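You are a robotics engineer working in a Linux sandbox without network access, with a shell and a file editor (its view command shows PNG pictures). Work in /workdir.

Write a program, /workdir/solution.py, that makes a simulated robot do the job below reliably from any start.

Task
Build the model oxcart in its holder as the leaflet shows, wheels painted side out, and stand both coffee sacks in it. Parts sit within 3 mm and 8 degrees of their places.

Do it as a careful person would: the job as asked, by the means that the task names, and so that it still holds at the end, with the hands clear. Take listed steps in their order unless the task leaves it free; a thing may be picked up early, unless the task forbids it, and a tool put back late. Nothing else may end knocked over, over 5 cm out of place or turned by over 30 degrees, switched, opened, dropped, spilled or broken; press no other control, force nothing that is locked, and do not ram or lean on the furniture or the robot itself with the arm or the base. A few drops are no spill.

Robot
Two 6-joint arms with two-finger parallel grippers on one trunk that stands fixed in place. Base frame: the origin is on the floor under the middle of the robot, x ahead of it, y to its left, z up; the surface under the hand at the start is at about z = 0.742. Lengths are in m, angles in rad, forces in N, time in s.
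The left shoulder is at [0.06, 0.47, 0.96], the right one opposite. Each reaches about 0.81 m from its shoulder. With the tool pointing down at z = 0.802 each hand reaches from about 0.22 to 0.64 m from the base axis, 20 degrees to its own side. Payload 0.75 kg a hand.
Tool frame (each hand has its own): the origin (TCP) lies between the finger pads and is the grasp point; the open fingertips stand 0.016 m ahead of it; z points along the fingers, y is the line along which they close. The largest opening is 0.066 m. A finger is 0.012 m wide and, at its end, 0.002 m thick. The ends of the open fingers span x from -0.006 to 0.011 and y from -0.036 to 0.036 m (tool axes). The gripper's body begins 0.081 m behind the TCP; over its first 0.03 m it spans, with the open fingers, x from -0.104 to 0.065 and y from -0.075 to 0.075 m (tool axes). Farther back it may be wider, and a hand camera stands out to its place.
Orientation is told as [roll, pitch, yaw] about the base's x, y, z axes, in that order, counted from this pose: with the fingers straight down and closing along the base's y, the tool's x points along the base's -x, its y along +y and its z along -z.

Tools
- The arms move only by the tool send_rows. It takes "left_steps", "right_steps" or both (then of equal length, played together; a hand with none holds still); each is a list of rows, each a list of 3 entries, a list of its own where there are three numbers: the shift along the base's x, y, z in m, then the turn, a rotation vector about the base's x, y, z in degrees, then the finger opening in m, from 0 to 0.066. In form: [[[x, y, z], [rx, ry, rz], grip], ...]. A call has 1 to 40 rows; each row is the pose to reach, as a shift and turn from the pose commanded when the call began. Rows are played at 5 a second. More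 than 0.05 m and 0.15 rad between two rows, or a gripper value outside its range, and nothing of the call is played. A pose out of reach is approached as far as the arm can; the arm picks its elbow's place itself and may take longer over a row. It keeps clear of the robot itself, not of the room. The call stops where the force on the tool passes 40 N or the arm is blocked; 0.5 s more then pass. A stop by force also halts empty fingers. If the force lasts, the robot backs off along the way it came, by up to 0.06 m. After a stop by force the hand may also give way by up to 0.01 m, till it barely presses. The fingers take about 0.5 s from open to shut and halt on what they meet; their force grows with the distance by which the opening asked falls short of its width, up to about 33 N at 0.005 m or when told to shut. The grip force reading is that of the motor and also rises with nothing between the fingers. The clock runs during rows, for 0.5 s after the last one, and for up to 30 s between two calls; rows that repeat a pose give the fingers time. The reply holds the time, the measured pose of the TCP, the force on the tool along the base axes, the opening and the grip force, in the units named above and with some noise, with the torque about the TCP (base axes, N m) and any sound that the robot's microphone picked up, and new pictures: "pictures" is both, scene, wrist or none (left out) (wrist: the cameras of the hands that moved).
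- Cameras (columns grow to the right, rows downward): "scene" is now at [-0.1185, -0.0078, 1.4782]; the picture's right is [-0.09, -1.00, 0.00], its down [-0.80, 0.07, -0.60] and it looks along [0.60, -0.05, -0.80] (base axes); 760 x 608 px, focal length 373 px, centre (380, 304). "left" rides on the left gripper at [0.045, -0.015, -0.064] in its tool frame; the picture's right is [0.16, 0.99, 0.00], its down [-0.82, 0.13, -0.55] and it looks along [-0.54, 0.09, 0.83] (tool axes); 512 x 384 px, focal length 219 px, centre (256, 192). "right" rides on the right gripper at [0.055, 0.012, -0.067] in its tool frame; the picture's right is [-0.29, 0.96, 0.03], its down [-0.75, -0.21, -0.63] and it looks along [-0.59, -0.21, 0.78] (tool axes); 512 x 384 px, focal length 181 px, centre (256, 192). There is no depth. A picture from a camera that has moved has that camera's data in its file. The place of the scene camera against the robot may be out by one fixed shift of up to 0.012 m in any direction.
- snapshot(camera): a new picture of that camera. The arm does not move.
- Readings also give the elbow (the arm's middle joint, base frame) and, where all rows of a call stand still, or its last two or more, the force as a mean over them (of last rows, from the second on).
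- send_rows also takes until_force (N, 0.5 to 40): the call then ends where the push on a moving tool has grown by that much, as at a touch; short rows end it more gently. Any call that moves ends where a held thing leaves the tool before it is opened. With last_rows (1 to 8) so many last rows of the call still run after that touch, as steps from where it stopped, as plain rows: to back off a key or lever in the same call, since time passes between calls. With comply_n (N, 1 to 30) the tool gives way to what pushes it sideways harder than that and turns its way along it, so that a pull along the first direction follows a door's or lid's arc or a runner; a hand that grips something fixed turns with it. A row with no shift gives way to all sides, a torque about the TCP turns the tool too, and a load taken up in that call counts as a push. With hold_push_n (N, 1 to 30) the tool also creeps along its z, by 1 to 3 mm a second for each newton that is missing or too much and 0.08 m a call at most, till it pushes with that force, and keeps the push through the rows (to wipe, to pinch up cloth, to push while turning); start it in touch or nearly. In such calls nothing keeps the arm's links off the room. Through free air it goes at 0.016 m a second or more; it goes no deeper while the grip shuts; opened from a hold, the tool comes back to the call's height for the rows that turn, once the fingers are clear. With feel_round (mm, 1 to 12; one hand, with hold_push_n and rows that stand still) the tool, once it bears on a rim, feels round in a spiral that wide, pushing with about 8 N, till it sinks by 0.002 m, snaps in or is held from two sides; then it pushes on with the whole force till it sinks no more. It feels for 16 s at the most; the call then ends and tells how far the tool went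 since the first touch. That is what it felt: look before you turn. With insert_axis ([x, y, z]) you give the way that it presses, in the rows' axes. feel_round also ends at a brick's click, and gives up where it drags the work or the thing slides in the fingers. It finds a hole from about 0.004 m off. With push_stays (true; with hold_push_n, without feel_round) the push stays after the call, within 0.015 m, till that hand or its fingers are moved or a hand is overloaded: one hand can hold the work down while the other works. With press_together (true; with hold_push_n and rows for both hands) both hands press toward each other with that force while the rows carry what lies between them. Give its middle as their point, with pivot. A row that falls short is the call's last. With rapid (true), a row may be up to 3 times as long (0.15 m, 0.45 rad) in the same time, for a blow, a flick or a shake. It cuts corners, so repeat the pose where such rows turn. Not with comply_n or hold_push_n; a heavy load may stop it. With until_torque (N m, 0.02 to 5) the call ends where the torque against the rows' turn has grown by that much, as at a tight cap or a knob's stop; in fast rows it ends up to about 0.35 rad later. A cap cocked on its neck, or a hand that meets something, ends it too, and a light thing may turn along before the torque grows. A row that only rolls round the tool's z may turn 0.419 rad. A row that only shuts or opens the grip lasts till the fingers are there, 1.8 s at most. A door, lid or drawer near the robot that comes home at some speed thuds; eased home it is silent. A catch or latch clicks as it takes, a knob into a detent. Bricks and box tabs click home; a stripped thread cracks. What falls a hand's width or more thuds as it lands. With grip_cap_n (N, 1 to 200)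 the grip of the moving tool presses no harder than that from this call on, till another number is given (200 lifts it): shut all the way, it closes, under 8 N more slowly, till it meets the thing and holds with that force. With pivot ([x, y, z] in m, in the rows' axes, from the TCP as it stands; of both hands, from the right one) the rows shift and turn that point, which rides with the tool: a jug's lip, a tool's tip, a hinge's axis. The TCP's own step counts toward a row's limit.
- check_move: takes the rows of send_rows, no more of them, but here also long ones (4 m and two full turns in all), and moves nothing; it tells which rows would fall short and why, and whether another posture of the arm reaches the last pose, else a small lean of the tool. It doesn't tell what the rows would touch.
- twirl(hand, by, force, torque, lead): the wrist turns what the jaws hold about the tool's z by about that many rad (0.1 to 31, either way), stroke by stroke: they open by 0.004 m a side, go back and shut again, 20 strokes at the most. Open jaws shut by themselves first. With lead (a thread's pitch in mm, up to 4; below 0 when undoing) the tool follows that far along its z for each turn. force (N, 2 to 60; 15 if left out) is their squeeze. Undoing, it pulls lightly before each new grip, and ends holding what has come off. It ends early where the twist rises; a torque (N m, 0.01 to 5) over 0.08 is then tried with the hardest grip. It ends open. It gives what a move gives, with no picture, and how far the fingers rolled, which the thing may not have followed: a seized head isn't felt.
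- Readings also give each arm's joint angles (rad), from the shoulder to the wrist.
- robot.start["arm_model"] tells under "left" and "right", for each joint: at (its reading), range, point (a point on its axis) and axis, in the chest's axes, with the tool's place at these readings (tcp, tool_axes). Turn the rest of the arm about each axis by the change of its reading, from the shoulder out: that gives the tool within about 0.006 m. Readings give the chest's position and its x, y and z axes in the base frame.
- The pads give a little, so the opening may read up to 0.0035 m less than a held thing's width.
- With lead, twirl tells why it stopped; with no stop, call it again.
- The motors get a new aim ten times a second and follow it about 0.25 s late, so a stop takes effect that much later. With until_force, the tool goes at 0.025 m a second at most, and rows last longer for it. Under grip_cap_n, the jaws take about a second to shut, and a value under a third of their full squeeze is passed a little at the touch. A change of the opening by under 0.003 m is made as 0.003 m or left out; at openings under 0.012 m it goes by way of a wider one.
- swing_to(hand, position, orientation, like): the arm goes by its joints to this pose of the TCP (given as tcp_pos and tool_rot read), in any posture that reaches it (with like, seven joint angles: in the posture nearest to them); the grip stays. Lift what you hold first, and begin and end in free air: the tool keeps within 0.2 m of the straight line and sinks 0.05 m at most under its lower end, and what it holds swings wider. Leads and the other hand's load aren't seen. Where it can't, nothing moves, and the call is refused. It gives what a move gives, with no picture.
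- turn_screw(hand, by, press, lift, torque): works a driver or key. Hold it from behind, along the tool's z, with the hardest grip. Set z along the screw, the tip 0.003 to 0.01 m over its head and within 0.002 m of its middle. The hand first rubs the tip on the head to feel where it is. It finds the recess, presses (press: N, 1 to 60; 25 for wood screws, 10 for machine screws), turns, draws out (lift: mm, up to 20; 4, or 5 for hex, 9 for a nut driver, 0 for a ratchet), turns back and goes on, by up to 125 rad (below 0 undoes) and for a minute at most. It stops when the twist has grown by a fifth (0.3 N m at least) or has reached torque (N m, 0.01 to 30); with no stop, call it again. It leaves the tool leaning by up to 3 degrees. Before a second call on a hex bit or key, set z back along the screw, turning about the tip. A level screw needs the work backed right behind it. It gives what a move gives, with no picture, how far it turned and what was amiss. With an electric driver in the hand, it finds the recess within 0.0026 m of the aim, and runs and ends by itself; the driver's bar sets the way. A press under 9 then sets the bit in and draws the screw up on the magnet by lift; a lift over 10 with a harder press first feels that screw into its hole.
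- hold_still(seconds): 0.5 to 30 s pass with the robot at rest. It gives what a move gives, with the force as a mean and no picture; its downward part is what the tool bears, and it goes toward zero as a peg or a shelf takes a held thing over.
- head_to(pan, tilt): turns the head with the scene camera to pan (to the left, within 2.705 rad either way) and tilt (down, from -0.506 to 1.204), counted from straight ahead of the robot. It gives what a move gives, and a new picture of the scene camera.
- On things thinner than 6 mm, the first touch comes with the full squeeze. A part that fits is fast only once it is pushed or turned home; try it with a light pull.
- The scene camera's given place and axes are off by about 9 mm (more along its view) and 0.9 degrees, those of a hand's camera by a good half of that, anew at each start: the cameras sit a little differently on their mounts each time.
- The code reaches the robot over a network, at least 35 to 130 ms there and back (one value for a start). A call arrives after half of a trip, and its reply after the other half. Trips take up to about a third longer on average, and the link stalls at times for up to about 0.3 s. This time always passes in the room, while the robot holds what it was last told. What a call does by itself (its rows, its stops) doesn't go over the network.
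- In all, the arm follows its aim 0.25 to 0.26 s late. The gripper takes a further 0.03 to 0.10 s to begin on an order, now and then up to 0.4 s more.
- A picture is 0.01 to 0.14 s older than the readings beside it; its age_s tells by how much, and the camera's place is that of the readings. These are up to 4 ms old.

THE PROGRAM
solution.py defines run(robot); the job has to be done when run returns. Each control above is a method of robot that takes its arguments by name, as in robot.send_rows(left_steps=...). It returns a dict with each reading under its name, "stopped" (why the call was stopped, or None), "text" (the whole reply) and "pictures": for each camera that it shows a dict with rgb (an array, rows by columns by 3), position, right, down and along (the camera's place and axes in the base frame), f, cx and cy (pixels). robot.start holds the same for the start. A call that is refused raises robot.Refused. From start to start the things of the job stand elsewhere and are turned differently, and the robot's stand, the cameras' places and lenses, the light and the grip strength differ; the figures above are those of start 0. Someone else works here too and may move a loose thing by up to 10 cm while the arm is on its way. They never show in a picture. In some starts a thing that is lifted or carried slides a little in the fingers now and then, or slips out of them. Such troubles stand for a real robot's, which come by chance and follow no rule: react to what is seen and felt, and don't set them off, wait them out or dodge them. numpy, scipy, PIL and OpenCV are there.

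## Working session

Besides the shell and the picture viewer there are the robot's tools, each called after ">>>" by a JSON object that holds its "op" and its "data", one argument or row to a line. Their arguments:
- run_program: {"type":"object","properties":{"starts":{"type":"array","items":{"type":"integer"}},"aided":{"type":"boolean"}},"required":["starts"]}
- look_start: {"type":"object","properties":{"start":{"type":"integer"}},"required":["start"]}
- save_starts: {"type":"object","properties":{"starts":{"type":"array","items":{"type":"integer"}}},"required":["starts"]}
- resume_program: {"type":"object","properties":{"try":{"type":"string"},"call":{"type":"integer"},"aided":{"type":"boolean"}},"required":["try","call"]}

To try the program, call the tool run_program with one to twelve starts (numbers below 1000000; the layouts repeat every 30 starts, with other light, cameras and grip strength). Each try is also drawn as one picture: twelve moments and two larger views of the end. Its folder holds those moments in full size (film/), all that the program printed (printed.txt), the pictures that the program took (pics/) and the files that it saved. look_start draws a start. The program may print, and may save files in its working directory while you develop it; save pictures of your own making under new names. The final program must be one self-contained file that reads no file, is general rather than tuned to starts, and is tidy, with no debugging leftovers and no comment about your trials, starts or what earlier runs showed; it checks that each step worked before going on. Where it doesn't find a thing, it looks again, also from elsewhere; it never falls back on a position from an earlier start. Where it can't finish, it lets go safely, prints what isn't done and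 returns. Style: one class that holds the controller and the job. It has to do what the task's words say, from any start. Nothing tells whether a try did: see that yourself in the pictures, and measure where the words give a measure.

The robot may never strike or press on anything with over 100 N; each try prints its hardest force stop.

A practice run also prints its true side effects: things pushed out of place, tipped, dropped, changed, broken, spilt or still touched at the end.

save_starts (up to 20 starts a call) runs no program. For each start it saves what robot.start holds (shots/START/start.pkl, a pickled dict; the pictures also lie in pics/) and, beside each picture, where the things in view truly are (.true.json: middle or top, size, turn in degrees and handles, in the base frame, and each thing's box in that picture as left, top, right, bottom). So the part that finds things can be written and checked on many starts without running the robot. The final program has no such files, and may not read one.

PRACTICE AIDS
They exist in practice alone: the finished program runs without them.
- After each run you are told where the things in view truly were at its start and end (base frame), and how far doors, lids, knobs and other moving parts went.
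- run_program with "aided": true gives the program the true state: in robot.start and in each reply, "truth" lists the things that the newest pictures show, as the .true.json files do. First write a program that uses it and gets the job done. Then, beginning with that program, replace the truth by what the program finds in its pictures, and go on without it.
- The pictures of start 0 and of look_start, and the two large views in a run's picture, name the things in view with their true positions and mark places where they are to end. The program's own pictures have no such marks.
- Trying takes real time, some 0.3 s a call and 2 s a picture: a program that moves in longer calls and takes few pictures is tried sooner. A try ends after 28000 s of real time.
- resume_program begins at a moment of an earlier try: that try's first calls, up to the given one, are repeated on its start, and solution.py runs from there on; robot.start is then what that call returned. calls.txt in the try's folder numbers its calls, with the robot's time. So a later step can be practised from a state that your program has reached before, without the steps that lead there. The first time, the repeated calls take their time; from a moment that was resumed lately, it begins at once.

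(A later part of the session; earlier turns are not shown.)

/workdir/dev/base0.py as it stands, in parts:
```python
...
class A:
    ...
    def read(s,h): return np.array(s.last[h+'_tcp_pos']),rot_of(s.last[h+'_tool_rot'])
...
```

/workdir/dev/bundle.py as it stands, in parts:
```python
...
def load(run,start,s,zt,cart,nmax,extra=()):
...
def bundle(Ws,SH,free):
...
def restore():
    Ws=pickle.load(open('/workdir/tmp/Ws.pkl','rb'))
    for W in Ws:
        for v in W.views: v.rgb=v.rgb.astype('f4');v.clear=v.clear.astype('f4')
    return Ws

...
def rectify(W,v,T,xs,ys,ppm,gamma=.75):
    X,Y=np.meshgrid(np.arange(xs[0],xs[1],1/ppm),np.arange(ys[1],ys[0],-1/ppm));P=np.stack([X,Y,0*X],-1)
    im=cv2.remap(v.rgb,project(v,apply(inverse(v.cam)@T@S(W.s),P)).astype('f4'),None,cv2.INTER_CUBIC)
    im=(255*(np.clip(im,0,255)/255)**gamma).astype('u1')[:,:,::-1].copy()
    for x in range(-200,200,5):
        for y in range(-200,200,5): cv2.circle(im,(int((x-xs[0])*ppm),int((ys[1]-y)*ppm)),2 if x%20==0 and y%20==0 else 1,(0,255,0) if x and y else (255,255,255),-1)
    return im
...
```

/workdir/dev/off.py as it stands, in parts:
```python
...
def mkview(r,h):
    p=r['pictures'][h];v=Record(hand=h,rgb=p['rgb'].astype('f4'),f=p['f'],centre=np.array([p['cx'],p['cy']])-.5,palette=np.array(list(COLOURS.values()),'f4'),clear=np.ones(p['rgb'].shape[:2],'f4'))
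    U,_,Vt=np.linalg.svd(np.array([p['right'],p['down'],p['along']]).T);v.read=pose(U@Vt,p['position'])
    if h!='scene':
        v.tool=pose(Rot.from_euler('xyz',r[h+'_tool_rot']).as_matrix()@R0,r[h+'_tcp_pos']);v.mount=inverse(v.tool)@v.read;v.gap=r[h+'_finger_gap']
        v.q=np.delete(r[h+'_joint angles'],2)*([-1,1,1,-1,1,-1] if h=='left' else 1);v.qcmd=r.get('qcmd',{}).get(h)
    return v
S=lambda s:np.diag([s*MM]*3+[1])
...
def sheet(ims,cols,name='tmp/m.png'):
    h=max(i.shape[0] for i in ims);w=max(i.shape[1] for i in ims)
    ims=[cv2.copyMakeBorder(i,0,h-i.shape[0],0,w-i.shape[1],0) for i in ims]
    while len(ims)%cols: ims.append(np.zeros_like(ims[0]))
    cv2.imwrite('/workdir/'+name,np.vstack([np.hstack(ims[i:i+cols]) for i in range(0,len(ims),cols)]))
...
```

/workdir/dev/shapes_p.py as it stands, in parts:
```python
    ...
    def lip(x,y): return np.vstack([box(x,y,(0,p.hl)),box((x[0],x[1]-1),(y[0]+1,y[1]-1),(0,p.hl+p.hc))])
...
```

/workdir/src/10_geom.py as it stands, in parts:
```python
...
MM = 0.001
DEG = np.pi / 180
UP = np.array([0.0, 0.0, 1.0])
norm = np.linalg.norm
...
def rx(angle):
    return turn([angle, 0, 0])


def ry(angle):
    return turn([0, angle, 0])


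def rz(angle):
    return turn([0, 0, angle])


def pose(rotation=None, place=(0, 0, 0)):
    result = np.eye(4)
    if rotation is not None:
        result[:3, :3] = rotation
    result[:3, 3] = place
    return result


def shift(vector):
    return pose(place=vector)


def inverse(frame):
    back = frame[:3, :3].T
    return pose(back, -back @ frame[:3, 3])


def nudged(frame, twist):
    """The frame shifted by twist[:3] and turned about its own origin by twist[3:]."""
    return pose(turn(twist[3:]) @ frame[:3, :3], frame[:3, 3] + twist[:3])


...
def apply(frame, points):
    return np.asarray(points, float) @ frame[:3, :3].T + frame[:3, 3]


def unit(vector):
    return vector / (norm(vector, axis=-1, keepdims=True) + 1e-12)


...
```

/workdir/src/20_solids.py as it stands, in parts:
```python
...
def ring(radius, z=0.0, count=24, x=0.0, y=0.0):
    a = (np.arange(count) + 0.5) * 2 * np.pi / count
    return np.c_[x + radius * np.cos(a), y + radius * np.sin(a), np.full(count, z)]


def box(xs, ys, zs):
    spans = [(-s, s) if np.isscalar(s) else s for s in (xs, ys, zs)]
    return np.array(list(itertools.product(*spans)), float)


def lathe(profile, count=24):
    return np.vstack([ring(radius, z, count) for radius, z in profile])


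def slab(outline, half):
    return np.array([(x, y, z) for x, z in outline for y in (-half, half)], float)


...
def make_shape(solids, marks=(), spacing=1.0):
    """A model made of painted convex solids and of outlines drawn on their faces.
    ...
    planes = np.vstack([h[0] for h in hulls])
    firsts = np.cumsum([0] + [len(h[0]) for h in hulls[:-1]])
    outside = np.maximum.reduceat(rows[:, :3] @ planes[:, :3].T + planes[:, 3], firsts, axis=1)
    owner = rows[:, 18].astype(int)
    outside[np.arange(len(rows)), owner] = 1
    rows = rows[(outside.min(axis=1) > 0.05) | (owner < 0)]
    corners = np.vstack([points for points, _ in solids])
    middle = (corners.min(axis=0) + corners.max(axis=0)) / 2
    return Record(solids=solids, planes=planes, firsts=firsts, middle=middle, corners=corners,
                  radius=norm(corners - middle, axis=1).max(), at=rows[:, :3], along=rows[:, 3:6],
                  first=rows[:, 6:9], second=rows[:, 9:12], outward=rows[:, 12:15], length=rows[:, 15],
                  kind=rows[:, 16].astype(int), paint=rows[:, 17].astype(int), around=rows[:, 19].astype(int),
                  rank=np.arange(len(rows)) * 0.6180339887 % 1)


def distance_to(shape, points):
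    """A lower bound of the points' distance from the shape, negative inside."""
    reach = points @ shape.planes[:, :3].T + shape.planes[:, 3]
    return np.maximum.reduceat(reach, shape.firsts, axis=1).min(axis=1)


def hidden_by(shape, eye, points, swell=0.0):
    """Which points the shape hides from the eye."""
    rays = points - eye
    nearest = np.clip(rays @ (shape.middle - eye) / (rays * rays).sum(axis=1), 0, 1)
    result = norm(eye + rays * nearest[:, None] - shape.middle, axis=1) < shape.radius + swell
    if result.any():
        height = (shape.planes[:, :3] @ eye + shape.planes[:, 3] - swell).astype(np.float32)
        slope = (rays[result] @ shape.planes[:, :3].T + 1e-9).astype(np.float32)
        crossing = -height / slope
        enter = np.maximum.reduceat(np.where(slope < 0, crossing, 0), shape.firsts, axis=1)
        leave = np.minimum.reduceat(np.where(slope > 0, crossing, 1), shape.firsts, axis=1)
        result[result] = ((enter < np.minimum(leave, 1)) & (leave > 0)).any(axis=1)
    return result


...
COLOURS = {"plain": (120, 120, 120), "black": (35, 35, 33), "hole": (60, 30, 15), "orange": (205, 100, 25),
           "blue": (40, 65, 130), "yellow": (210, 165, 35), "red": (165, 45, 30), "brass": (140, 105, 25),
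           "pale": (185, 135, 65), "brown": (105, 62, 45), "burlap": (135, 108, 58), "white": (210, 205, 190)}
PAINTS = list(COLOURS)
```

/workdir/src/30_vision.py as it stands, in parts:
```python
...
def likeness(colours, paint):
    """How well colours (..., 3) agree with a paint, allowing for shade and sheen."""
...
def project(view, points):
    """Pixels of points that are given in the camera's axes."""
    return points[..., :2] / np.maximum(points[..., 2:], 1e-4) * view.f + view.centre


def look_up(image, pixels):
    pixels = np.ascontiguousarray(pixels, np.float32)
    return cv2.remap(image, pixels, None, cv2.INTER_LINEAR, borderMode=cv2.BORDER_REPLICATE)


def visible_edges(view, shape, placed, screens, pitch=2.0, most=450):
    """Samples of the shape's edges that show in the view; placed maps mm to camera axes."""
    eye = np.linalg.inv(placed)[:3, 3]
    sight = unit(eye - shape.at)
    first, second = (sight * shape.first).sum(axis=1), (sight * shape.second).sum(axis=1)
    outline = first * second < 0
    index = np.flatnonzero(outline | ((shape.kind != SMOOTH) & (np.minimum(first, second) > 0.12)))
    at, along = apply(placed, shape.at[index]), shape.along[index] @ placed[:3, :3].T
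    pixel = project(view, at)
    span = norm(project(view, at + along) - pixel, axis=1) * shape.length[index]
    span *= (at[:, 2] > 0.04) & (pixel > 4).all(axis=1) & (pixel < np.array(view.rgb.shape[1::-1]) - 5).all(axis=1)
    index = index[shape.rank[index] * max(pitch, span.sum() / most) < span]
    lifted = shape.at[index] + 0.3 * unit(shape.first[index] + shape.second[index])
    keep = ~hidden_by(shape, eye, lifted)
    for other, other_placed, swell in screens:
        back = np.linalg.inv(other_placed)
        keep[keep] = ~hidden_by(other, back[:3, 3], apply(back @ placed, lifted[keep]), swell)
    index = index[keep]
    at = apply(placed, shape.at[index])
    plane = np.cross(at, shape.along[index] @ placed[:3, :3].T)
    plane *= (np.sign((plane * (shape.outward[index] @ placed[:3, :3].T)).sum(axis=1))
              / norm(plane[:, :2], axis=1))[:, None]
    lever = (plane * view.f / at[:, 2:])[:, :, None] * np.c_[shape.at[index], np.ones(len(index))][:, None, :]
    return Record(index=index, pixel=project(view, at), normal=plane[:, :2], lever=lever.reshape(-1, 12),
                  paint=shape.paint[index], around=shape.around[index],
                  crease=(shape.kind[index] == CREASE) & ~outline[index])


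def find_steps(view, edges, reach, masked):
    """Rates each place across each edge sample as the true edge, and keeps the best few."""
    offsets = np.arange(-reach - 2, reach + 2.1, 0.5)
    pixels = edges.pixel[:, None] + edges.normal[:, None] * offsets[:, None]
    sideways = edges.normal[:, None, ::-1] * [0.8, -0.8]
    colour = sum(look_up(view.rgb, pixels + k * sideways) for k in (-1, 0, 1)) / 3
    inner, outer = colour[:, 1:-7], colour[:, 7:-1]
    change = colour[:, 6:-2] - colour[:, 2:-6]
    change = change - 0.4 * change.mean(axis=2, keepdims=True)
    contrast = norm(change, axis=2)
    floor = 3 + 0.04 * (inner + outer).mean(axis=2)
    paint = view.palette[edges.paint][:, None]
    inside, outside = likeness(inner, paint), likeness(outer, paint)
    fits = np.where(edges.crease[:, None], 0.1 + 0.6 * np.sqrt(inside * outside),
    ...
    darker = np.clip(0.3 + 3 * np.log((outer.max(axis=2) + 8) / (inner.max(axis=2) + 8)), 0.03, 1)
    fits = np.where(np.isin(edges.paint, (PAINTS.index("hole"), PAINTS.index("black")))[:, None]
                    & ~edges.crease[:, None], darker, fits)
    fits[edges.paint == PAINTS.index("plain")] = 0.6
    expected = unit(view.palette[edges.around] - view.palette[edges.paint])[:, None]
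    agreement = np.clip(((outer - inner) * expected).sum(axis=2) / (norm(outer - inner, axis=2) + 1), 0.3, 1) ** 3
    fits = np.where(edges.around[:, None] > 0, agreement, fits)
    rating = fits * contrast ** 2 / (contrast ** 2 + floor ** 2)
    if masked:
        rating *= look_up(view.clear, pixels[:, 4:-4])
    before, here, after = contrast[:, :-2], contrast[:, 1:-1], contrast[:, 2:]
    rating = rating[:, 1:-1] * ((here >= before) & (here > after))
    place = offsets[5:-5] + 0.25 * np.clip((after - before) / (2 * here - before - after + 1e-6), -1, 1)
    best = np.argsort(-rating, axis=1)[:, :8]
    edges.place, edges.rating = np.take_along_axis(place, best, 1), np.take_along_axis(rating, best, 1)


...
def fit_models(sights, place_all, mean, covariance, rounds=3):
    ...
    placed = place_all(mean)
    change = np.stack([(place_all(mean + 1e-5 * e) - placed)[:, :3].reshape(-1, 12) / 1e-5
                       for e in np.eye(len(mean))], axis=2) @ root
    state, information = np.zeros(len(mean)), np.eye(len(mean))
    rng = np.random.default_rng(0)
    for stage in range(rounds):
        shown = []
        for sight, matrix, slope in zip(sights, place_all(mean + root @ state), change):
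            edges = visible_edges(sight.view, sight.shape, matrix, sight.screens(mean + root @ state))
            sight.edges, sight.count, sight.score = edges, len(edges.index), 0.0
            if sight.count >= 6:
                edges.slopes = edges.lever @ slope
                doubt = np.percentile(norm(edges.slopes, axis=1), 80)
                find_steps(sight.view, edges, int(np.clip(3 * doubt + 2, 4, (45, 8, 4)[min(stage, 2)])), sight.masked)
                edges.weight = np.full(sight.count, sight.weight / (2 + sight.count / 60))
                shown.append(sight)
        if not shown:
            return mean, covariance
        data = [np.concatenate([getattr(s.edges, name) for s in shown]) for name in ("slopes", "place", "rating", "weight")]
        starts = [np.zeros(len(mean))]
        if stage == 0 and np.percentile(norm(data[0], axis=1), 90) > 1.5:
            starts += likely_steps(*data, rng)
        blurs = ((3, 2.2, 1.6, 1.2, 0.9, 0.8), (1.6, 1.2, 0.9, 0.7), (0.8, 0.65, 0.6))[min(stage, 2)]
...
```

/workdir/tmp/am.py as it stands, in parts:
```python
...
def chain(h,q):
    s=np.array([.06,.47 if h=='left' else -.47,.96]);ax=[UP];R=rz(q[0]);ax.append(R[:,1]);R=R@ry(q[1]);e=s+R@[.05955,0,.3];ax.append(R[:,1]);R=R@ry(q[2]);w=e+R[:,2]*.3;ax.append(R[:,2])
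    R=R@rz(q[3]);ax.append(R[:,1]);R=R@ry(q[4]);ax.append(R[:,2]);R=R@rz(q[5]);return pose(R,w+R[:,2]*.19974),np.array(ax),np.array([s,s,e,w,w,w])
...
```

View /workdir/tmp/m.png

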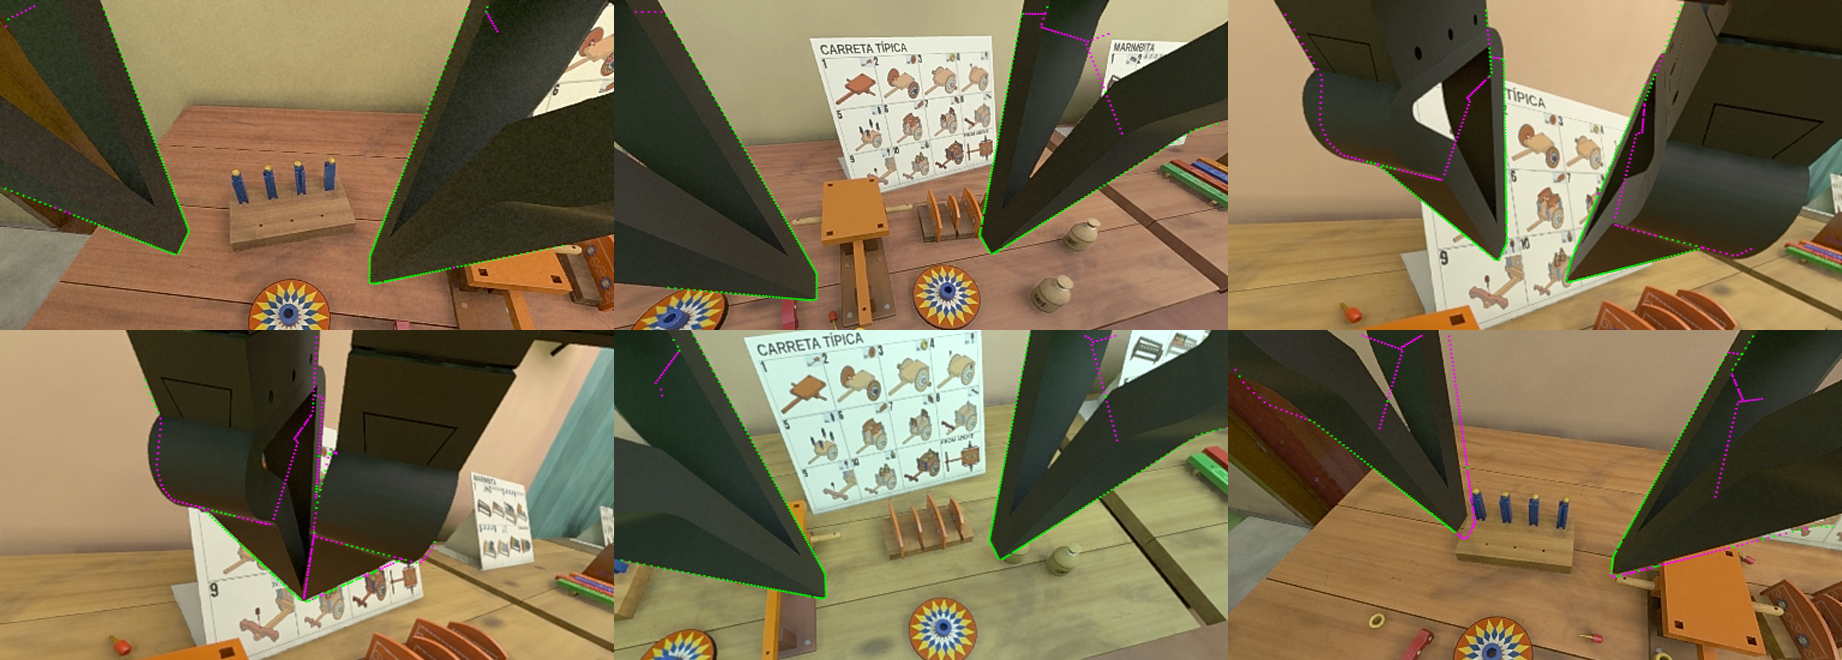

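```bash
cd /workdir && cat > tmp/t.py <<'E'
__name__='x'
exec(open('tmp/am.py').read());exec(open('dev/bundle.py').read())
X=dict(zip(('left','right'),pickle.load(open('tmp/armx.pkl','rb'))[:2]));ims=[];VV=[]
for run,ids,o in(('runs/009_start12',range(71,87),0),('runs/009_start0',range(66,82),2)):
  X=dict(zip(('left','right'),pickle.load(open('tmp/armx.pkl','rb'))[o:]))
  for i in ids:
    r=pickle.load(open(f'{run}/r{i:03d}.pkl','rb'))
    for h in r['pictures']:
        if h=='scene': continue
        v=mkview(r,h);g='left' if h=='right' else 'right';v.cam=chain(h,v.q+X[h][6:])[0]@nudged(v.mount,X[h][:6])
        q=np.delete(r[g+'_joint angles'],2)*([-1,1,1,-1,1,-1] if g=='left' else 1);v.T=chain(g,q+X[g][6:])[0];v.e=apply(inverse(v.T),v.cam[:3,3]);VV.append(v);v.og=r[g+'_finger_gap'];v.oq=q
W=Record(s=1)
for d,R in(([0,1,0],np.array([[1,0,0],[0,0,1],[0,-1,0]])),([0,-1,0],np.array([[1,0,0],[0,0,1],[0,-1,0]])),([1,0,0],np.array([[0,0,-1],[1,0,0],[0,-1,0]])),([-1,0,0],np.array([[0,0,-1],[1,0,0],[0,-1,0]]))):
    v=max(VV,key=lambda v:unit(v.e+[0,0,.1])@d);print(v.e,v.og,v.oq);ims.append(rectify(W,v,v.T@pose(R),(-125,125),(-30,250),1.8,.45))
sheet(ims,4)
E
rm tmp/m.png; python tmp/t.py
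```

```text
[ 0.086  0.212 -0.096] 0.0204 [-1.019  0.791  0.85   0.003  1.524  2.957]
[-0.122 -0.194 -0.092] 0.0657 [-1.019  0.787  0.845 -0.002  1.531 -0.01 ]
[ 0.211  0.123 -0.09 ] 0.0199 [1.019 0.792 0.84  0.003 1.529 1.567]
[-0.194  0.121 -0.094] 0.0204 [-1.019  0.791  0.843  0.002  1.527  1.56 ]
```

View /workdir/tmp/m.png

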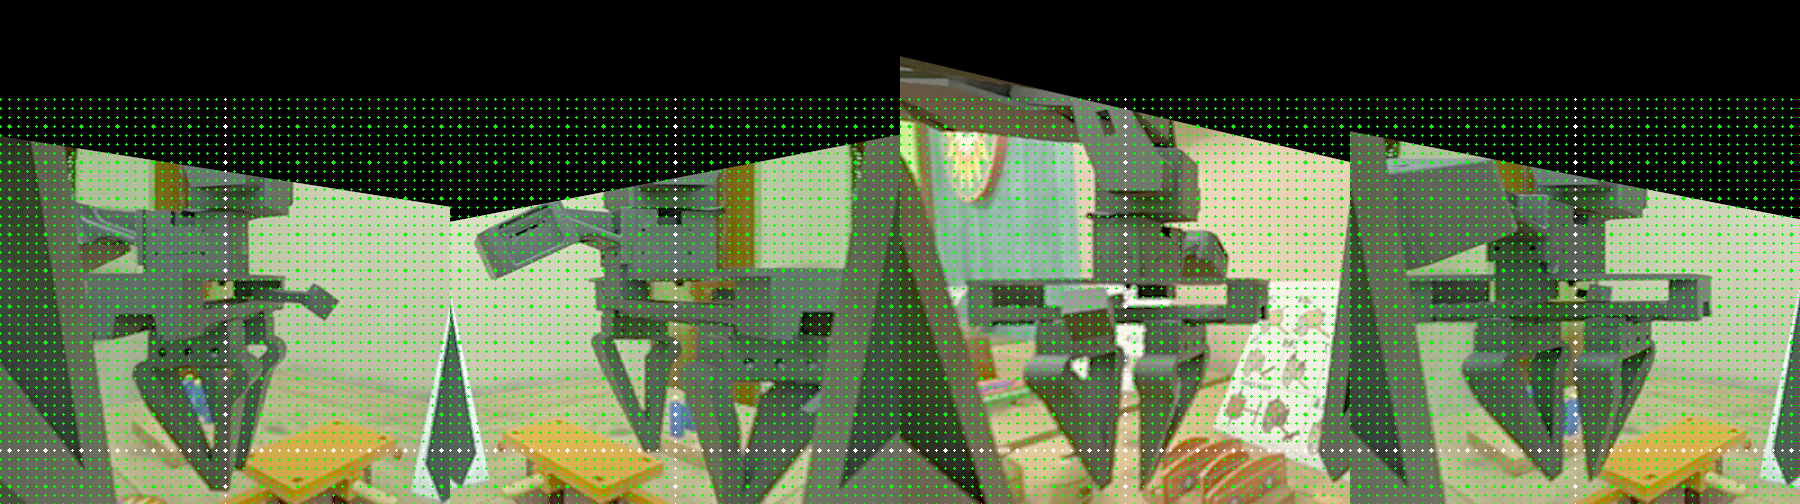

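```bash
cd /workdir && cat > tmp/t.py <<'E'
exec(open('dev/bundle.py').read())
Ws=restore()
def quad(v):
    g=v.rgb.min(2);sat=1-g/(v.rgb.max(2)+1);m=((g>.62*np.percentile(g,99.5))&(sat<.3)).astype('u1');m=cv2.morphologyEx(m,cv2.MORPH_CLOSE,np.ones((5,5)))
    c=max(cv2.findContours(m,0,2)[0],key=cv2.contourArea);h=cv2.convexHull(c);a=cv2.approxPolyDP(h,4,True)[:,0]
    if len(a)==4 and a.min()>3 and (a<np.array(m.shape[::-1])-4).all() and cv2.contourArea(c)>3000: return a
for W,run in zip(Ws[:2],('runs/009_start12','runs/009_start0')):
    sv=mkview(pickle.load(open(run+'/r001.pkl','rb')),'scene');sv.cam=sv.read;sv.ok=True;sv.n=1
    R=[]
    for v in W.views+[sv]:
        a=quad(v) if v.ok else None
        if a is None: continue
        d=unit(np.c_[(a-v.centre)/v.f,np.ones(4)]@v.cam[:3,:3].T);d=d[np.argsort(d[:,2])];d=np.vstack([x[np.argsort(x[:,1])] for x in(d[:2],d[2:])]);R.append((v.cam[:3,3],d));print(v.n,end=' ')
    for k in range(4):
        A=[np.eye(3)-np.outer(d[k],d[k]) for o,d in R];p=np.linalg.lstsq(np.vstack(A),np.concatenate([a@o for a,(o,d) in zip(A,R)]))[0];print(p-[0,0,W.zt],[round(1000*norm(a@(p-o))) for a,(o,d) in zip(A,R)])
ims=[]
for s in range(30):
    r=pickle.load(open(f'shots/{s}/start.pkl','rb'));best=None
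    for h in('scene','left','right'):
        v=mkview(r,h);v.cam=v.read;T=pose(rz(-np.pi/2)@rx(1.05),[.72,-.15,.742])
        X,Y=np.meshgrid(np.arange(-300,300,2),np.arange(330,-40,-2));im=cv2.remap(v.rgb,project(v,apply(inverse(v.cam)@T@S(1),np.stack([X,Y,0*X],-1))).astype('f4'),None,cv2.INTER_LINEAR)
        sc=(im.min(2)>140).sum()
        if best is None or sc>best[0]: best=sc,im
    ims.append(best[1].astype('u1')[:,:,::-1])
sheet(ims,6)
E
rm tmp/m.png; python tmp/t.py
```

```text
2 27 [0.527 0.189 0.244] [156, 156]
[0.479 0.163 0.281] [129, 129]
[0.662 0.028 0.33 ] [109, 109]
[0.548 0.136 0.303] [78, 78]
4 6 52 [ 0.454 -0.058  0.168] [12, 48, 57]
[ 0.53  -0.029  0.124] [8, 23, 26]
[ 0.53  -0.084  0.24 ] [11, 32, 41]
[ 0.48  -0.019  0.236] [12, 36, 47]
```

View /workdir/tmp/m.png

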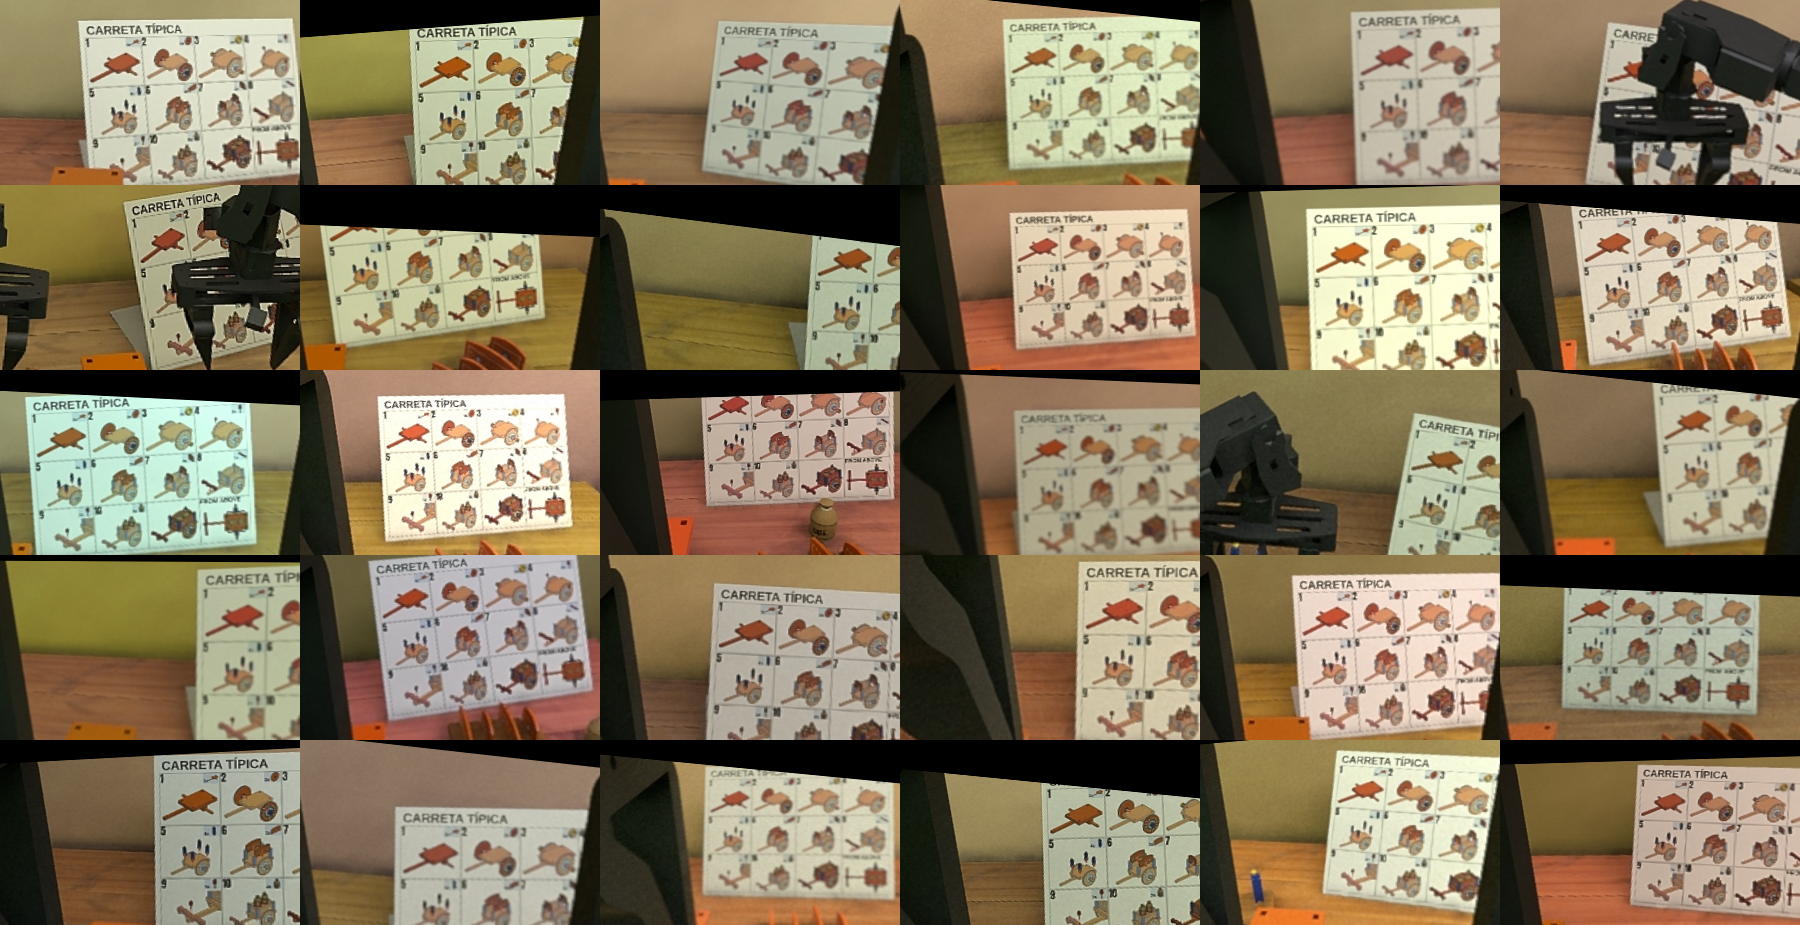

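```bash
cd /workdir && mkdir -p old && cp -r src old/src1 && sed -i "s#'src/#'old/src1/#g" dev/off.py && cat > src/25_models.py <<'E'

def hole(outline, normal=UP):
    return outline, normal, "hole", "plain"


def cart_shape():
    axle = lathe([(4.3, -AXLE_TIP), (5.6, 3 - AXLE_TIP), (5.6, AXLE_TIP - 3), (4.3, AXLE_TIP)])
    solids = [(box(72, 50, (-13.7, 0)), "orange"), (box((-200.2, -50), 7, (-25.7, POLE_TOP)), "orange"),
              (box(10.9, SHOULDER_Y, (-34.5, -13.7)), "orange"), (axle @ rx(QUARTER) + [0, 0, AXLE_Z], "pale"),
              (box((-174.6, 64.4), 39.4, (-BED_HEIGHT, -77.8)), "brown"),
              (box((11.6, 49.8), 29.7, (-77.8, -13.7)), "brown"), (box((-49.8, -11.6), 29.7, (-77.8, -13.7)), "brown"),
              (box((-165, -145.6), 11.6, (-77.8, -25.7)), "brown")]
    marks = [hole(ring(6.36, 0, 4, x, y)) for x, y in SOCKETS] + [hole(ring(2.4, POLE_TOP, 12, POLE_HOLE))]
    for y in (-AXLE_HOLE, AXLE_HOLE):
        rim = ring(2.1, AXLE_Z, 12, 0, y)
        marks.append(hole(rim + np.outer(np.sqrt(5.6 ** 2 - rim[:, 0] ** 2), UP)))
    marks += [(ring(3.8, -77.5, 12, x, y), UP, "white", "brown") for x in (-69.9, -160.4) for y in (-27.9, 27.9)]
    return make_shape(solids, marks)


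def wheel_shape():
    star = np.array([rz(k * np.pi / 16) @ [20 if k % 2 else 28, 0, 7.7] for k in range(32)])
    kite = np.array([(52, 0, 7.7), (37.5, 5.9, 7.7), (28, 0, 7.7), (37.5, -5.9, 7.7)])
    return make_shape([(lathe([(55.7, 0), (55.7, 7.7)], 48), "black"), (lathe([(12.9, 7.7), (12.9, 23.1)]), "blue")],
                      [hole(ring(6.5, 23.1)), hole(ring(6.5)[::-1], -UP), (star, UP, "white", "blue")]
                      + [(kite @ rz(k * np.pi / 8), UP, "yellow", "brown") for k in range(16)])


def post_shape():
    lips = [np.vstack([box((4.5, 8), (a, b), (0, 51.2)), box((4.5, 7), (a + 1, b - 1), (0, 52.7))])
            for a, b in ((-7.8, -2.9), (2.9, 7.8))]
    return make_shape([(box((-7.8, 4.5), (-7.8, 4.5), (0, 55.6)), "blue")]
                      + [(lip[:, order], "blue") for lip in lips for order in ([0, 1, 2], [1, 0, 2])]
                      + [(np.vstack([box(4.2, 4.2, (-10.3, 0)), box(3.2, 3.2, (-11.8, 0))]), "pale"),
                         (lathe([(2.2, 55.6), (5, 61.8), (1.5, 65.4)], 16), "yellow")])


def board_shape(half, rosettes):
    arch = [(half * u, 56.3 - 11.3 * u * u) for u in np.linspace(-1, 1, 9)]
    return make_shape([(slab([(-half, 0), (half, 0)] + arch, 2.4), "orange")],
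                      [(ring(8.2, 2.4, 16, x, 22.8) @ face.T, face[:, 2], "blue", "orange")
                       for x in rosettes for face in (rx(QUARTER), rz(np.pi) @ rx(QUARTER))])


def yoke_shape():
    wing = ([(9.4, 0), (17.7, 0), (22.9, 7), (22.9, 19.6), (13.2, 15.6), (8.3, 6.9), (8.3, 3)],
            [(22.9, 7), (35.2, 10), (35.2, 21.6), (22.9, 19.6)], [(35.2, 10), (47.1, 7), (50.4, 17.9), (35.2, 21.6)],
            [(47.1, 7), (52.4, 0), (61.8, 0), (66.2, 12), (62, 21.6), (50.4, 17.9)])
    return make_shape([(box(13.2, 7.9, (6.9, 15.6)), "red")]
                      + [(slab(outline, 7.7) * [k, 1, 1], "red") for outline in wing for k in (-1, 1)],
                      [hole(ring(2.4, 15.6, 12))])


def stocked(stand, parts):
    """A stand together with the parts that it holds at first, for finding it."""
    return make_shape(stand.solids + [(points + place, paint) for solids, place in parts for points, paint in solids])


QUARTER = np.pi / 2
BED_HEIGHT, AXLE_Z, AXLE_TIP, AXLE_HOLE, SHOULDER_Y, POLE_TOP, POLE_HOLE = 84.1, -25.5, 104.1, 94.6, 53.6, -14.0, -182.3
SOCKETS = [(-60.1, -38.05), (60.1, -38.05), (60.1, 38.05), (-60.1, 38.05)]
BLOCK_SEATS = [(x, 0, 25.6) for x in (-75, -25, 25, 75)]
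RACK_SEATS = [(0, y, 8.3) for y in (-60, -20, 20, 60)]
WEDGE = np.array([(8.4, 0, 17), (-1.3, 0, 16.6), (8.4, 1.7, 17), (-1.3, 1.7, 16.6),
                  (19, 4.7, -35.6), (19, 24.6, -35.6), (-24.5, 6.2, -47.8), (-24.5, 26, -47.8)])
SHAPES = {
    "cart": cart_shape(), "wheel": wheel_shape(), "post": post_shape(), "yoke": yoke_shape(),
    "side board": board_shape(55.2, (-25.2, 25.2)), "end board": board_shape(33.2, (0,)),
    "collar": make_shape([(lathe([(10.9, 0), (10.9, 8.2)]), "yellow")], [hole(ring(6.5, 8.2)), hole(ring(6.5)[::-1], -UP)]),
    "pin": make_shape([(lathe([(5.7, 0), (5.7, 10.9), (3.4, 14)]), "red"),
                       (lathe([(0.9, -19.8), (1.65, -16.5), (1.65, 0)], 16), "brass")]),
    "sack": make_shape([(lathe([(17, 0), (21.7, 7.5), (21.6, 41), (15.6, 51.3), (7.3, 61)]), "burlap"),
                        (lathe([(7.3, 61), (10.8, 68.3)]), "burlap")]),
    "block": make_shape([(box(100, (-85, 25), (0, 25.6)), "plain")], [hole(ring(2.5, 25.6, 12, x, -60)) for x in (-50, 0, 50)]),
    "rack": make_shape([(box(45, 85, (0, 18.9)), "plain")]),
    "leaflet": make_shape([(slab([(0, 0), (3, 0), (146, 250), (143, 250)], 190), "white")], spacing=3),
    "finger tip": make_shape([(WEDGE, "black")]),
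    "finger": make_shape([(WEDGE, "black"), (slab([(18, -34), (27, -42), (27, -52), (20, -75), (-18, -75), (-26, -48)], 12)
                                             + [0, 17, 0], "black")], spacing=2),
    "palm": make_shape([(box(20, 76, (-96, -72)), "black"), (box((0, 66), 24, (-95, -62)), "black"),
                        (box(32, 30, (-225, -95)), "black"), (box((-108, 0), 26, (-142, -95)), "black")], spacing=5),
    "forearm": make_shape([(lathe([(42, -35), (36, 320)], 8), "black")], spacing=10),
    "upper arm": make_shape([(slab([(-50, -220), (50, -220), (95, 335), (-30, 335)], 60), "black")], spacing=20),
}
STOCKED = {
    "block": stocked(SHAPES["block"], [([(box(7.9, 7.9, (0, 55)), "blue"), SHAPES["post"].solids[-1]], seat)
                                       for seat in BLOCK_SEATS]),
    "rack": stocked(SHAPES["rack"], [(SHAPES[kind].solids, seat)
                                     for kind, seat in zip(("side board", "end board") * 2, RACK_SEATS)]),
}

E
python - <<'E'
s=open('/workdir/src/20_solids.py').read()
s=s.replace("""    return Record(solids=solids, planes=planes, firsts=firsts, middle=middle, corners=corners,
""","""    probes = np.vstack([corners, rows[:, :3]])
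    probes = probes[np.unique((probes / (2 + spacing)).round(), axis=0, return_index=True)[1]]
    return Record(solids=solids, planes=planes, firsts=firsts, middle=middle, corners=corners,
                  half=corners.max(axis=0) - middle, probes=probes,
""")
s=s.replace('''def hidden_by(''','''def clearance(movers, obstacles, far=20.0):
    """The least gap in mm between two lists of (shape, matrix from its mm to the base frame)."""
    middles = np.array([apply(matrix, shape.middle) for shape, matrix in movers])
    radii = np.array([1.1 * shape.radius for shape, _ in movers])
    for other, other_matrix in obstacles:
        back = np.linalg.inv(other_matrix)
        apart = norm(np.maximum(np.abs(apply(back, middles) - other.middle) - other.half, 0), axis=1) - radii
        for index in np.flatnonzero(apart < far):
            shape, relative = movers[index][0], back @ movers[index][1]
            for solid, points in ((other, apply(relative, shape.probes)),
                                  (shape, apply(np.linalg.inv(relative), other.probes))):
                points = points[(np.abs(points - solid.middle) < solid.half + max(far, 0)).all(axis=1)]
                if len(points):
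                    far = min(far, distance_to(solid, points).min())
    return far


def hidden_by(''')
open('/workdir/src/20_solids.py','w').write(s)
s=open('/workdir/src/30_vision.py').read()
s=s.replace("def find_steps(view, edges, reach, masked):","def find_steps(view, edges, reach):").replace("""    if masked:
        rating *= look_up(view.clear, pixels[:, 4:-4])
""","").replace(", sight.masked)",")").replace("look_up(view.rgb, pixels + k * sideways) for","look_up(view.rgb, pixels + k * sideways).astype(np.float32) for")
s=s.replace("""    for other, other_placed, swell in screens:
        back = np.linalg.inv(other_placed)
""","""    for other, back, swell in screens:
""").replace("sight.screens(mean + root @ state)","sight.screens").replace("sight.weight / (2","1 / (2")
s=s.replace('''placed maps mm to camera axes."""''','''placed maps mm to camera axes.

    A screen is (shape, matrix from the camera's axes to its mm, margin in mm).
    """''')
s+='''
def shrunk(view, step):
    """The view's colours and edge directions, with one cell to so many pixels."""
    if step not in view.cache:
        colours = cv2.GaussianBlur(view.rgb.astype(np.float32), (0, 0), 0.55 * step)[::step, ::step]
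        across, down = (cv2.Sobel(colours - 0.4 * colours.mean(axis=2, keepdims=True), -1, *order) / 4
                        for order in ((1, 0), (0, 1)))
        xx, yy, xy = (across * across).sum(axis=2), (down * down).sum(axis=2), (across * down).sum(axis=2)
        floor = (4 + 0.08 * colours.mean(axis=2)) ** 2 + 0.25 * cv2.dilate(xx + yy, np.ones((3, 3)))
        view.cache[step] = colours, np.dstack([xx - yy, 2 * xy]) * (1.25 / (xx + yy + floor))[..., None], {}
    return view.cache[step]


def slide_over(view, shape, placed, offsets, step):
    """How well the shape's edges match at each offset (camera axes): summed rating and share in sight."""
    edges = visible_edges(view, shape, placed, (), pitch=step, most=70, framed=False)
    colours, directions, paints = shrunk(view, step)
    total, shown = np.zeros(len(offsets)), np.zeros(len(offsets))
    for paint in np.unique(edges.paint):
        normal = edges.normal[edges.paint == paint]
        points = apply(placed, shape.at[edges.index[edges.paint == paint]])
        pixels = project(view, points.astype(np.float32) + offsets[:, None].astype(np.float32))
        rating = (look_up(directions, pixels / step) * np.c_[2 * normal[:, 0] ** 2 - 1, 2 * normal.prod(axis=1)]).sum(axis=2)
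        rating = np.maximum(rating, -0.2)
        if PAINTS[paint] not in ("plain", "hole", "black"):
            if paint not in paints:
                paints[paint] = likeness(colours, view.palette[paint]).astype(np.float32)
            inside, outside = (look_up(paints[paint], pixels / step + k * normal) for k in (-1.2, 1.8))
            rating *= 0.25 + 0.5 * inside + 0.5 * np.clip(2 * (inside - outside), -0.5, 1)
        else:
            rating *= 0.7
        clear = look_up(view.clear, pixels)
        total += (rating * clear).sum(axis=1) / len(edges.index)
        shown += clear.sum(axis=1) / len(edges.index)
    return total, shown


def mask_out(view, solids, border):
    """Notes in the view which pixels none of the solids covers."""
    covered = np.zeros(view.rgb.shape[:2], np.uint8)
    for shape, matrix in solids:
        for points, _ in shape.solids:
            points = apply(inverse(view.eye) @ matrix, points)
            ahead, behind = points[points[:, 2] > 0.01], points[points[:, 2] <= 0.01, None]
            if len(ahead):
                cuts = ahead + (behind - ahead) * ((ahead[:, 2:] - 0.01) / (ahead - behind)[..., 2:])
                outline = np.rint(project(view, np.vstack([ahead, cuts.reshape(-1, 3)]))).astype(np.int32)
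                cv2.fillConvexPoly(covered, cv2.convexHull(outline), 1)
    covered[[0, -1]] = covered[:, [0, -1]] = 1
    view.clear = 1 - cv2.dilate(covered, np.ones((2 * border + 1,) * 2))

'''
s=s.replace("pitch=2.0, most=450):","pitch=2.0, most=450, framed=True):").replace("""    span *= (at[:, 2] > 0.04) & (pixel > 4).all(axis=1) & (pixel < np.array(view.rgb.shape[1::-1]) - 5).all(axis=1)
""","""    span *= (at[:, 2] > 0.04) & (in_frame(view, pixel) | (not framed))
""").replace("def look_up(","""def in_frame(view, pixels, border=4):
    return ((pixels > border) & (pixels < np.array(view.rgb.shape[1::-1]) - 1 - border)).all(axis=-1)


def look_up(""")
open('/workdir/src/30_vision.py','w').write(s)
E
cat > src/40_kin.py <<'E'

# ---------------------------------------------------------------- the arms

SIDES = ("left", "right")
OTHER = {"left": "right", "right": "left"}
SHOULDERS = {"left": np.array([0.06, 0.47, 0.96]), "right": np.array([0.06, -0.47, 0.96])}
READING_SIGNS = {"left": np.array([-1, 1, 1, -1, 1, -1]), "right": np.ones(6)}
UPPER_ARM, FOREARM, HAND = np.array([0.05955, 0, 0.3]), 0.3, 0.19974
LOWEST, HIGHEST = np.array([-2.0, -1.3, 0.3, -2.7, 0.2, -3.0]), np.array([2.0, 1.2, 2.9, 2.7, 2.15, 3.0])
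WIDE = 0.066


def links(side, joints):
    """The frames of the upper arm, the forearm and the tool."""
    upper = pose(rz(joints[0]) @ ry(joints[1]), SHOULDERS[side])
    fore = upper @ pose(ry(joints[2]), UPPER_ARM)
    wrist = rz(joints[3]) @ ry(joints[4]) @ rz(joints[5])
    return upper, fore, fore @ pose(wrist, FOREARM * UP + HAND * wrist[:, 2])


def joints_for(side, tools):
    """Joint angles for any array of tool poses; not a number where a pose is out of reach."""
    wrist = tools[..., :3, 3] - HAND * tools[..., :3, 2] - SHOULDERS[side]
    upper, crook = norm(UPPER_ARM), np.arctan2(UPPER_ARM[0], UPPER_ARM[2])
    bend = np.arccos(np.clip(((wrist * wrist).sum(axis=-1) - upper ** 2 - FOREARM ** 2) / (2 * upper * FOREARM), -1, 1))
    waist = np.arctan2(wrist[..., 1], wrist[..., 0])
    lift = (np.arctan2(norm(wrist[..., :2], axis=-1), wrist[..., 2])
            - np.arctan2(FOREARM * np.sin(bend), upper + FOREARM * np.cos(bend)))
    cw, sw, cp, sp = (f(a)[..., None] for a in (waist, lift + bend) for f in (np.cos, np.sin))
    outward, y = cw * tools[..., 0, :3] + sw * tools[..., 1, :3], cw * tools[..., 1, :3] - sw * tools[..., 0, :3]
    x, z = cp * outward - sp * tools[..., 2, :3], sp * outward + cp * tools[..., 2, :3]
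    joints = np.stack([waist, lift - crook, bend + crook, np.arctan2(y[..., 2], x[..., 2]),
                       np.arccos(np.clip(z[..., 2], -1, 1)), np.arctan2(z[..., 1], -z[..., 0])], axis=-1)
    return np.where(((joints > LOWEST) & (joints < HIGHEST)).all(axis=-1, keepdims=True), joints, np.nan)


def strain(joints):
    """A cost that grows toward the ends of the joints' ranges, infinite out of reach."""
    room = np.minimum(joints - LOWEST, HIGHEST - joints) / [0.3, 0.15, 0.7, 0.6, 0.35, 0.3]
    return np.nan_to_num((6 * np.maximum(1 - room, 0) ** 3).sum(axis=-1), nan=np.inf)


def scaled(frame, scale=1.0):
    return frame * [scale * MM, scale * MM, scale * MM, 1]


def fingers_at(tool, gap):
    return [(SHAPES["finger"], scaled(tool @ shift([0, k * gap / 2, 0])) * [1, k, 1, 1]) for k in (1, -1)]


def arm_solids(side, joints, gap):
    upper, fore, tool = links(side, joints)
    return fingers_at(tool, gap) + [(SHAPES["palm"], scaled(tool)), (SHAPES["forearm"], scaled(fore)),
                                    (SHAPES["upper arm"], scaled(upper))]

E
cat > dev/lib.py <<'E'
import os;os.environ['OPENBLAS_NUM_THREADS']='1'
import sys,pickle,glob,time,json
for f in sorted(glob.glob('/workdir/src/[1-4]*.py')): exec(compile(open(f).read(),f,'exec'))
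np.set_printoptions(precision=3,suppress=True,linewidth=200)
def sheet(ims,cols,name='tmp/m.png'):
    h=max(i.shape[0] for i in ims);w=max(i.shape[1] for i in ims)
    ims=[cv2.copyMakeBorder(i,0,h-i.shape[0],0,w-i.shape[1],0) for i in ims]
    while len(ims)%cols: ims.append(np.zeros_like(ims[0]))
    cv2.imwrite('/workdir/'+name,np.vstack([np.hstack(ims[i:i+cols]) for i in range(0,len(ims),cols)]))
E
cat > tmp/t.py <<'E'
exec(open('dev/lib.py').read())
q=np.array([-.5,.4,1.3,.7,.9,-2]);print(joints_for('left',links('left',q)[2]),{k:len(s.probes) for k,s in SHAPES.items()})
for f in('runs/009_start0/r001.pkl','runs/009_start12/r001.pkl'):
    p=pickle.load(open(f,'rb'))['pictures']['scene']
    v=Record(rgb=p['rgb'],f=p['f'],centre=np.array([p['cx'],p['cy']],'f4')-.5,palette=np.array(list(COLOURS.values()),'f4'),cache={},eye=pose(np.array([p['right'],p['down'],p['along']]).T,p['position']));mask_out(v,[],1)
    g=np.arange(-.1,.1,.008);off=np.array([(x,y,0) for x in g for y in g])
    for name,sh,z,yaws in(('cart',SHAPES['cart'],.084,np.arange(-24,25,4)),('block',STOCKED['block'],0,np.arange(0,360,6)),('rack',STOCKED['rack'],0,np.arange(0,360,6)),('wheel',SHAPES['wheel'],0,[0,7,15])):
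        t=time.time();res=[]
        for x in(.35,.55,.75):
            for y in(-.4,-.2,0,.2,.4):
                for a in yaws:
                    tot,shown=slide_over(v,sh,inverse(v.eye)@scaled(pose(rz(a*DEG),[x,y,.742+z])),off@v.eye[:3,:3],2);i=tot.argmax();res.append((tot[i],x+off[i,0],y+off[i,1],a))
        res=np.array(sorted(res)[::-1]);print(name,time.time()-t,res[0],res[norm(res[:,1:3]-res[0,1:3],axis=1)>.03][:2].tolist())
E
python tmp/t.py
```

```text
[-0.5  0.4  1.3  0.7  0.9 -2. ] {'cart': 1813, 'wheel': 912, 'post': 275, 'yoke': 322, 'side board': 307, 'end board': 211, 'collar': 128, 'pin': 116, 'sack': 764, 'block': 456, 'rack': 364, 'leaflet': 415, 'finger tip': 198, 'finger': 212, 'palm': 336, 'forearm': 272, 'upper arm': 138}
cart 2.023001194000244 [ 0.413  0.546 -0.028  0.   ] [[0.19014747838559073, 0.666, -0.18799999999999992, -4.0], [0.18091950162614606, 0.6100000000000002, -0.1799999999999999, -4.0]]
block 6.808692216873169 [  0.308   0.634   0.284 294.   ] [[0.23768374911432213, 0.6100000000000002, 0.3320000000000001, 288.0], [0.23582675792382513, 0.65, 0.23600000000000013, 108.0]]
rack 5.376928806304932 [  0.414   0.538  -0.244 174.   ] [[0.33933939018589027, 0.5380000000000001, -0.19599999999999992, 354.0], [0.3144625372644797, 0.5380000000000001, -0.19599999999999992, 0.0]]
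wheel 0.279721736907959 [ 0.148  0.426  0.244 15.   ] [[0.14715433085996749, 0.3860000000000001, -0.13999999999999987, 15.0], [0.14699553423229547, 0.3860000000000001, -0.1559999999999999, 0.0]]
cart 1.3607096672058105 [0.52  0.53  0.092 0.   ] [[0.17062063144309977, 0.5220000000000001, 0.06000000000000014, -20.0], [0.14925882660413156, 0.5140000000000001, 0.05200000000000013, -24.0]]
block 5.449214458465576 [  0.349   0.57    0.452 270.   ] [[0.2109401500751445, 0.5620000000000002, 0.41200000000000014, 252.0], [0.2029750411601929, 0.258, 0.004000000000000087, 90.0]]
rack 5.080731391906738 [  0.306   0.546  -0.172 180.   ] [[0.22049115372819983, 0.6100000000000002, 0.1, 270.0], [0.21981697815608311, 0.6100000000000002, 0.1, 96.0]]
wheel 0.4227573871612549 [ 0.169  0.346 -0.156 15.   ] [[0.15005214514466067, 0.4820000000000001, 0.4680000000000002, 0.0], [0.1416725883587594, 0.4820000000000001, 0.41200000000000014, 7.0]]
```

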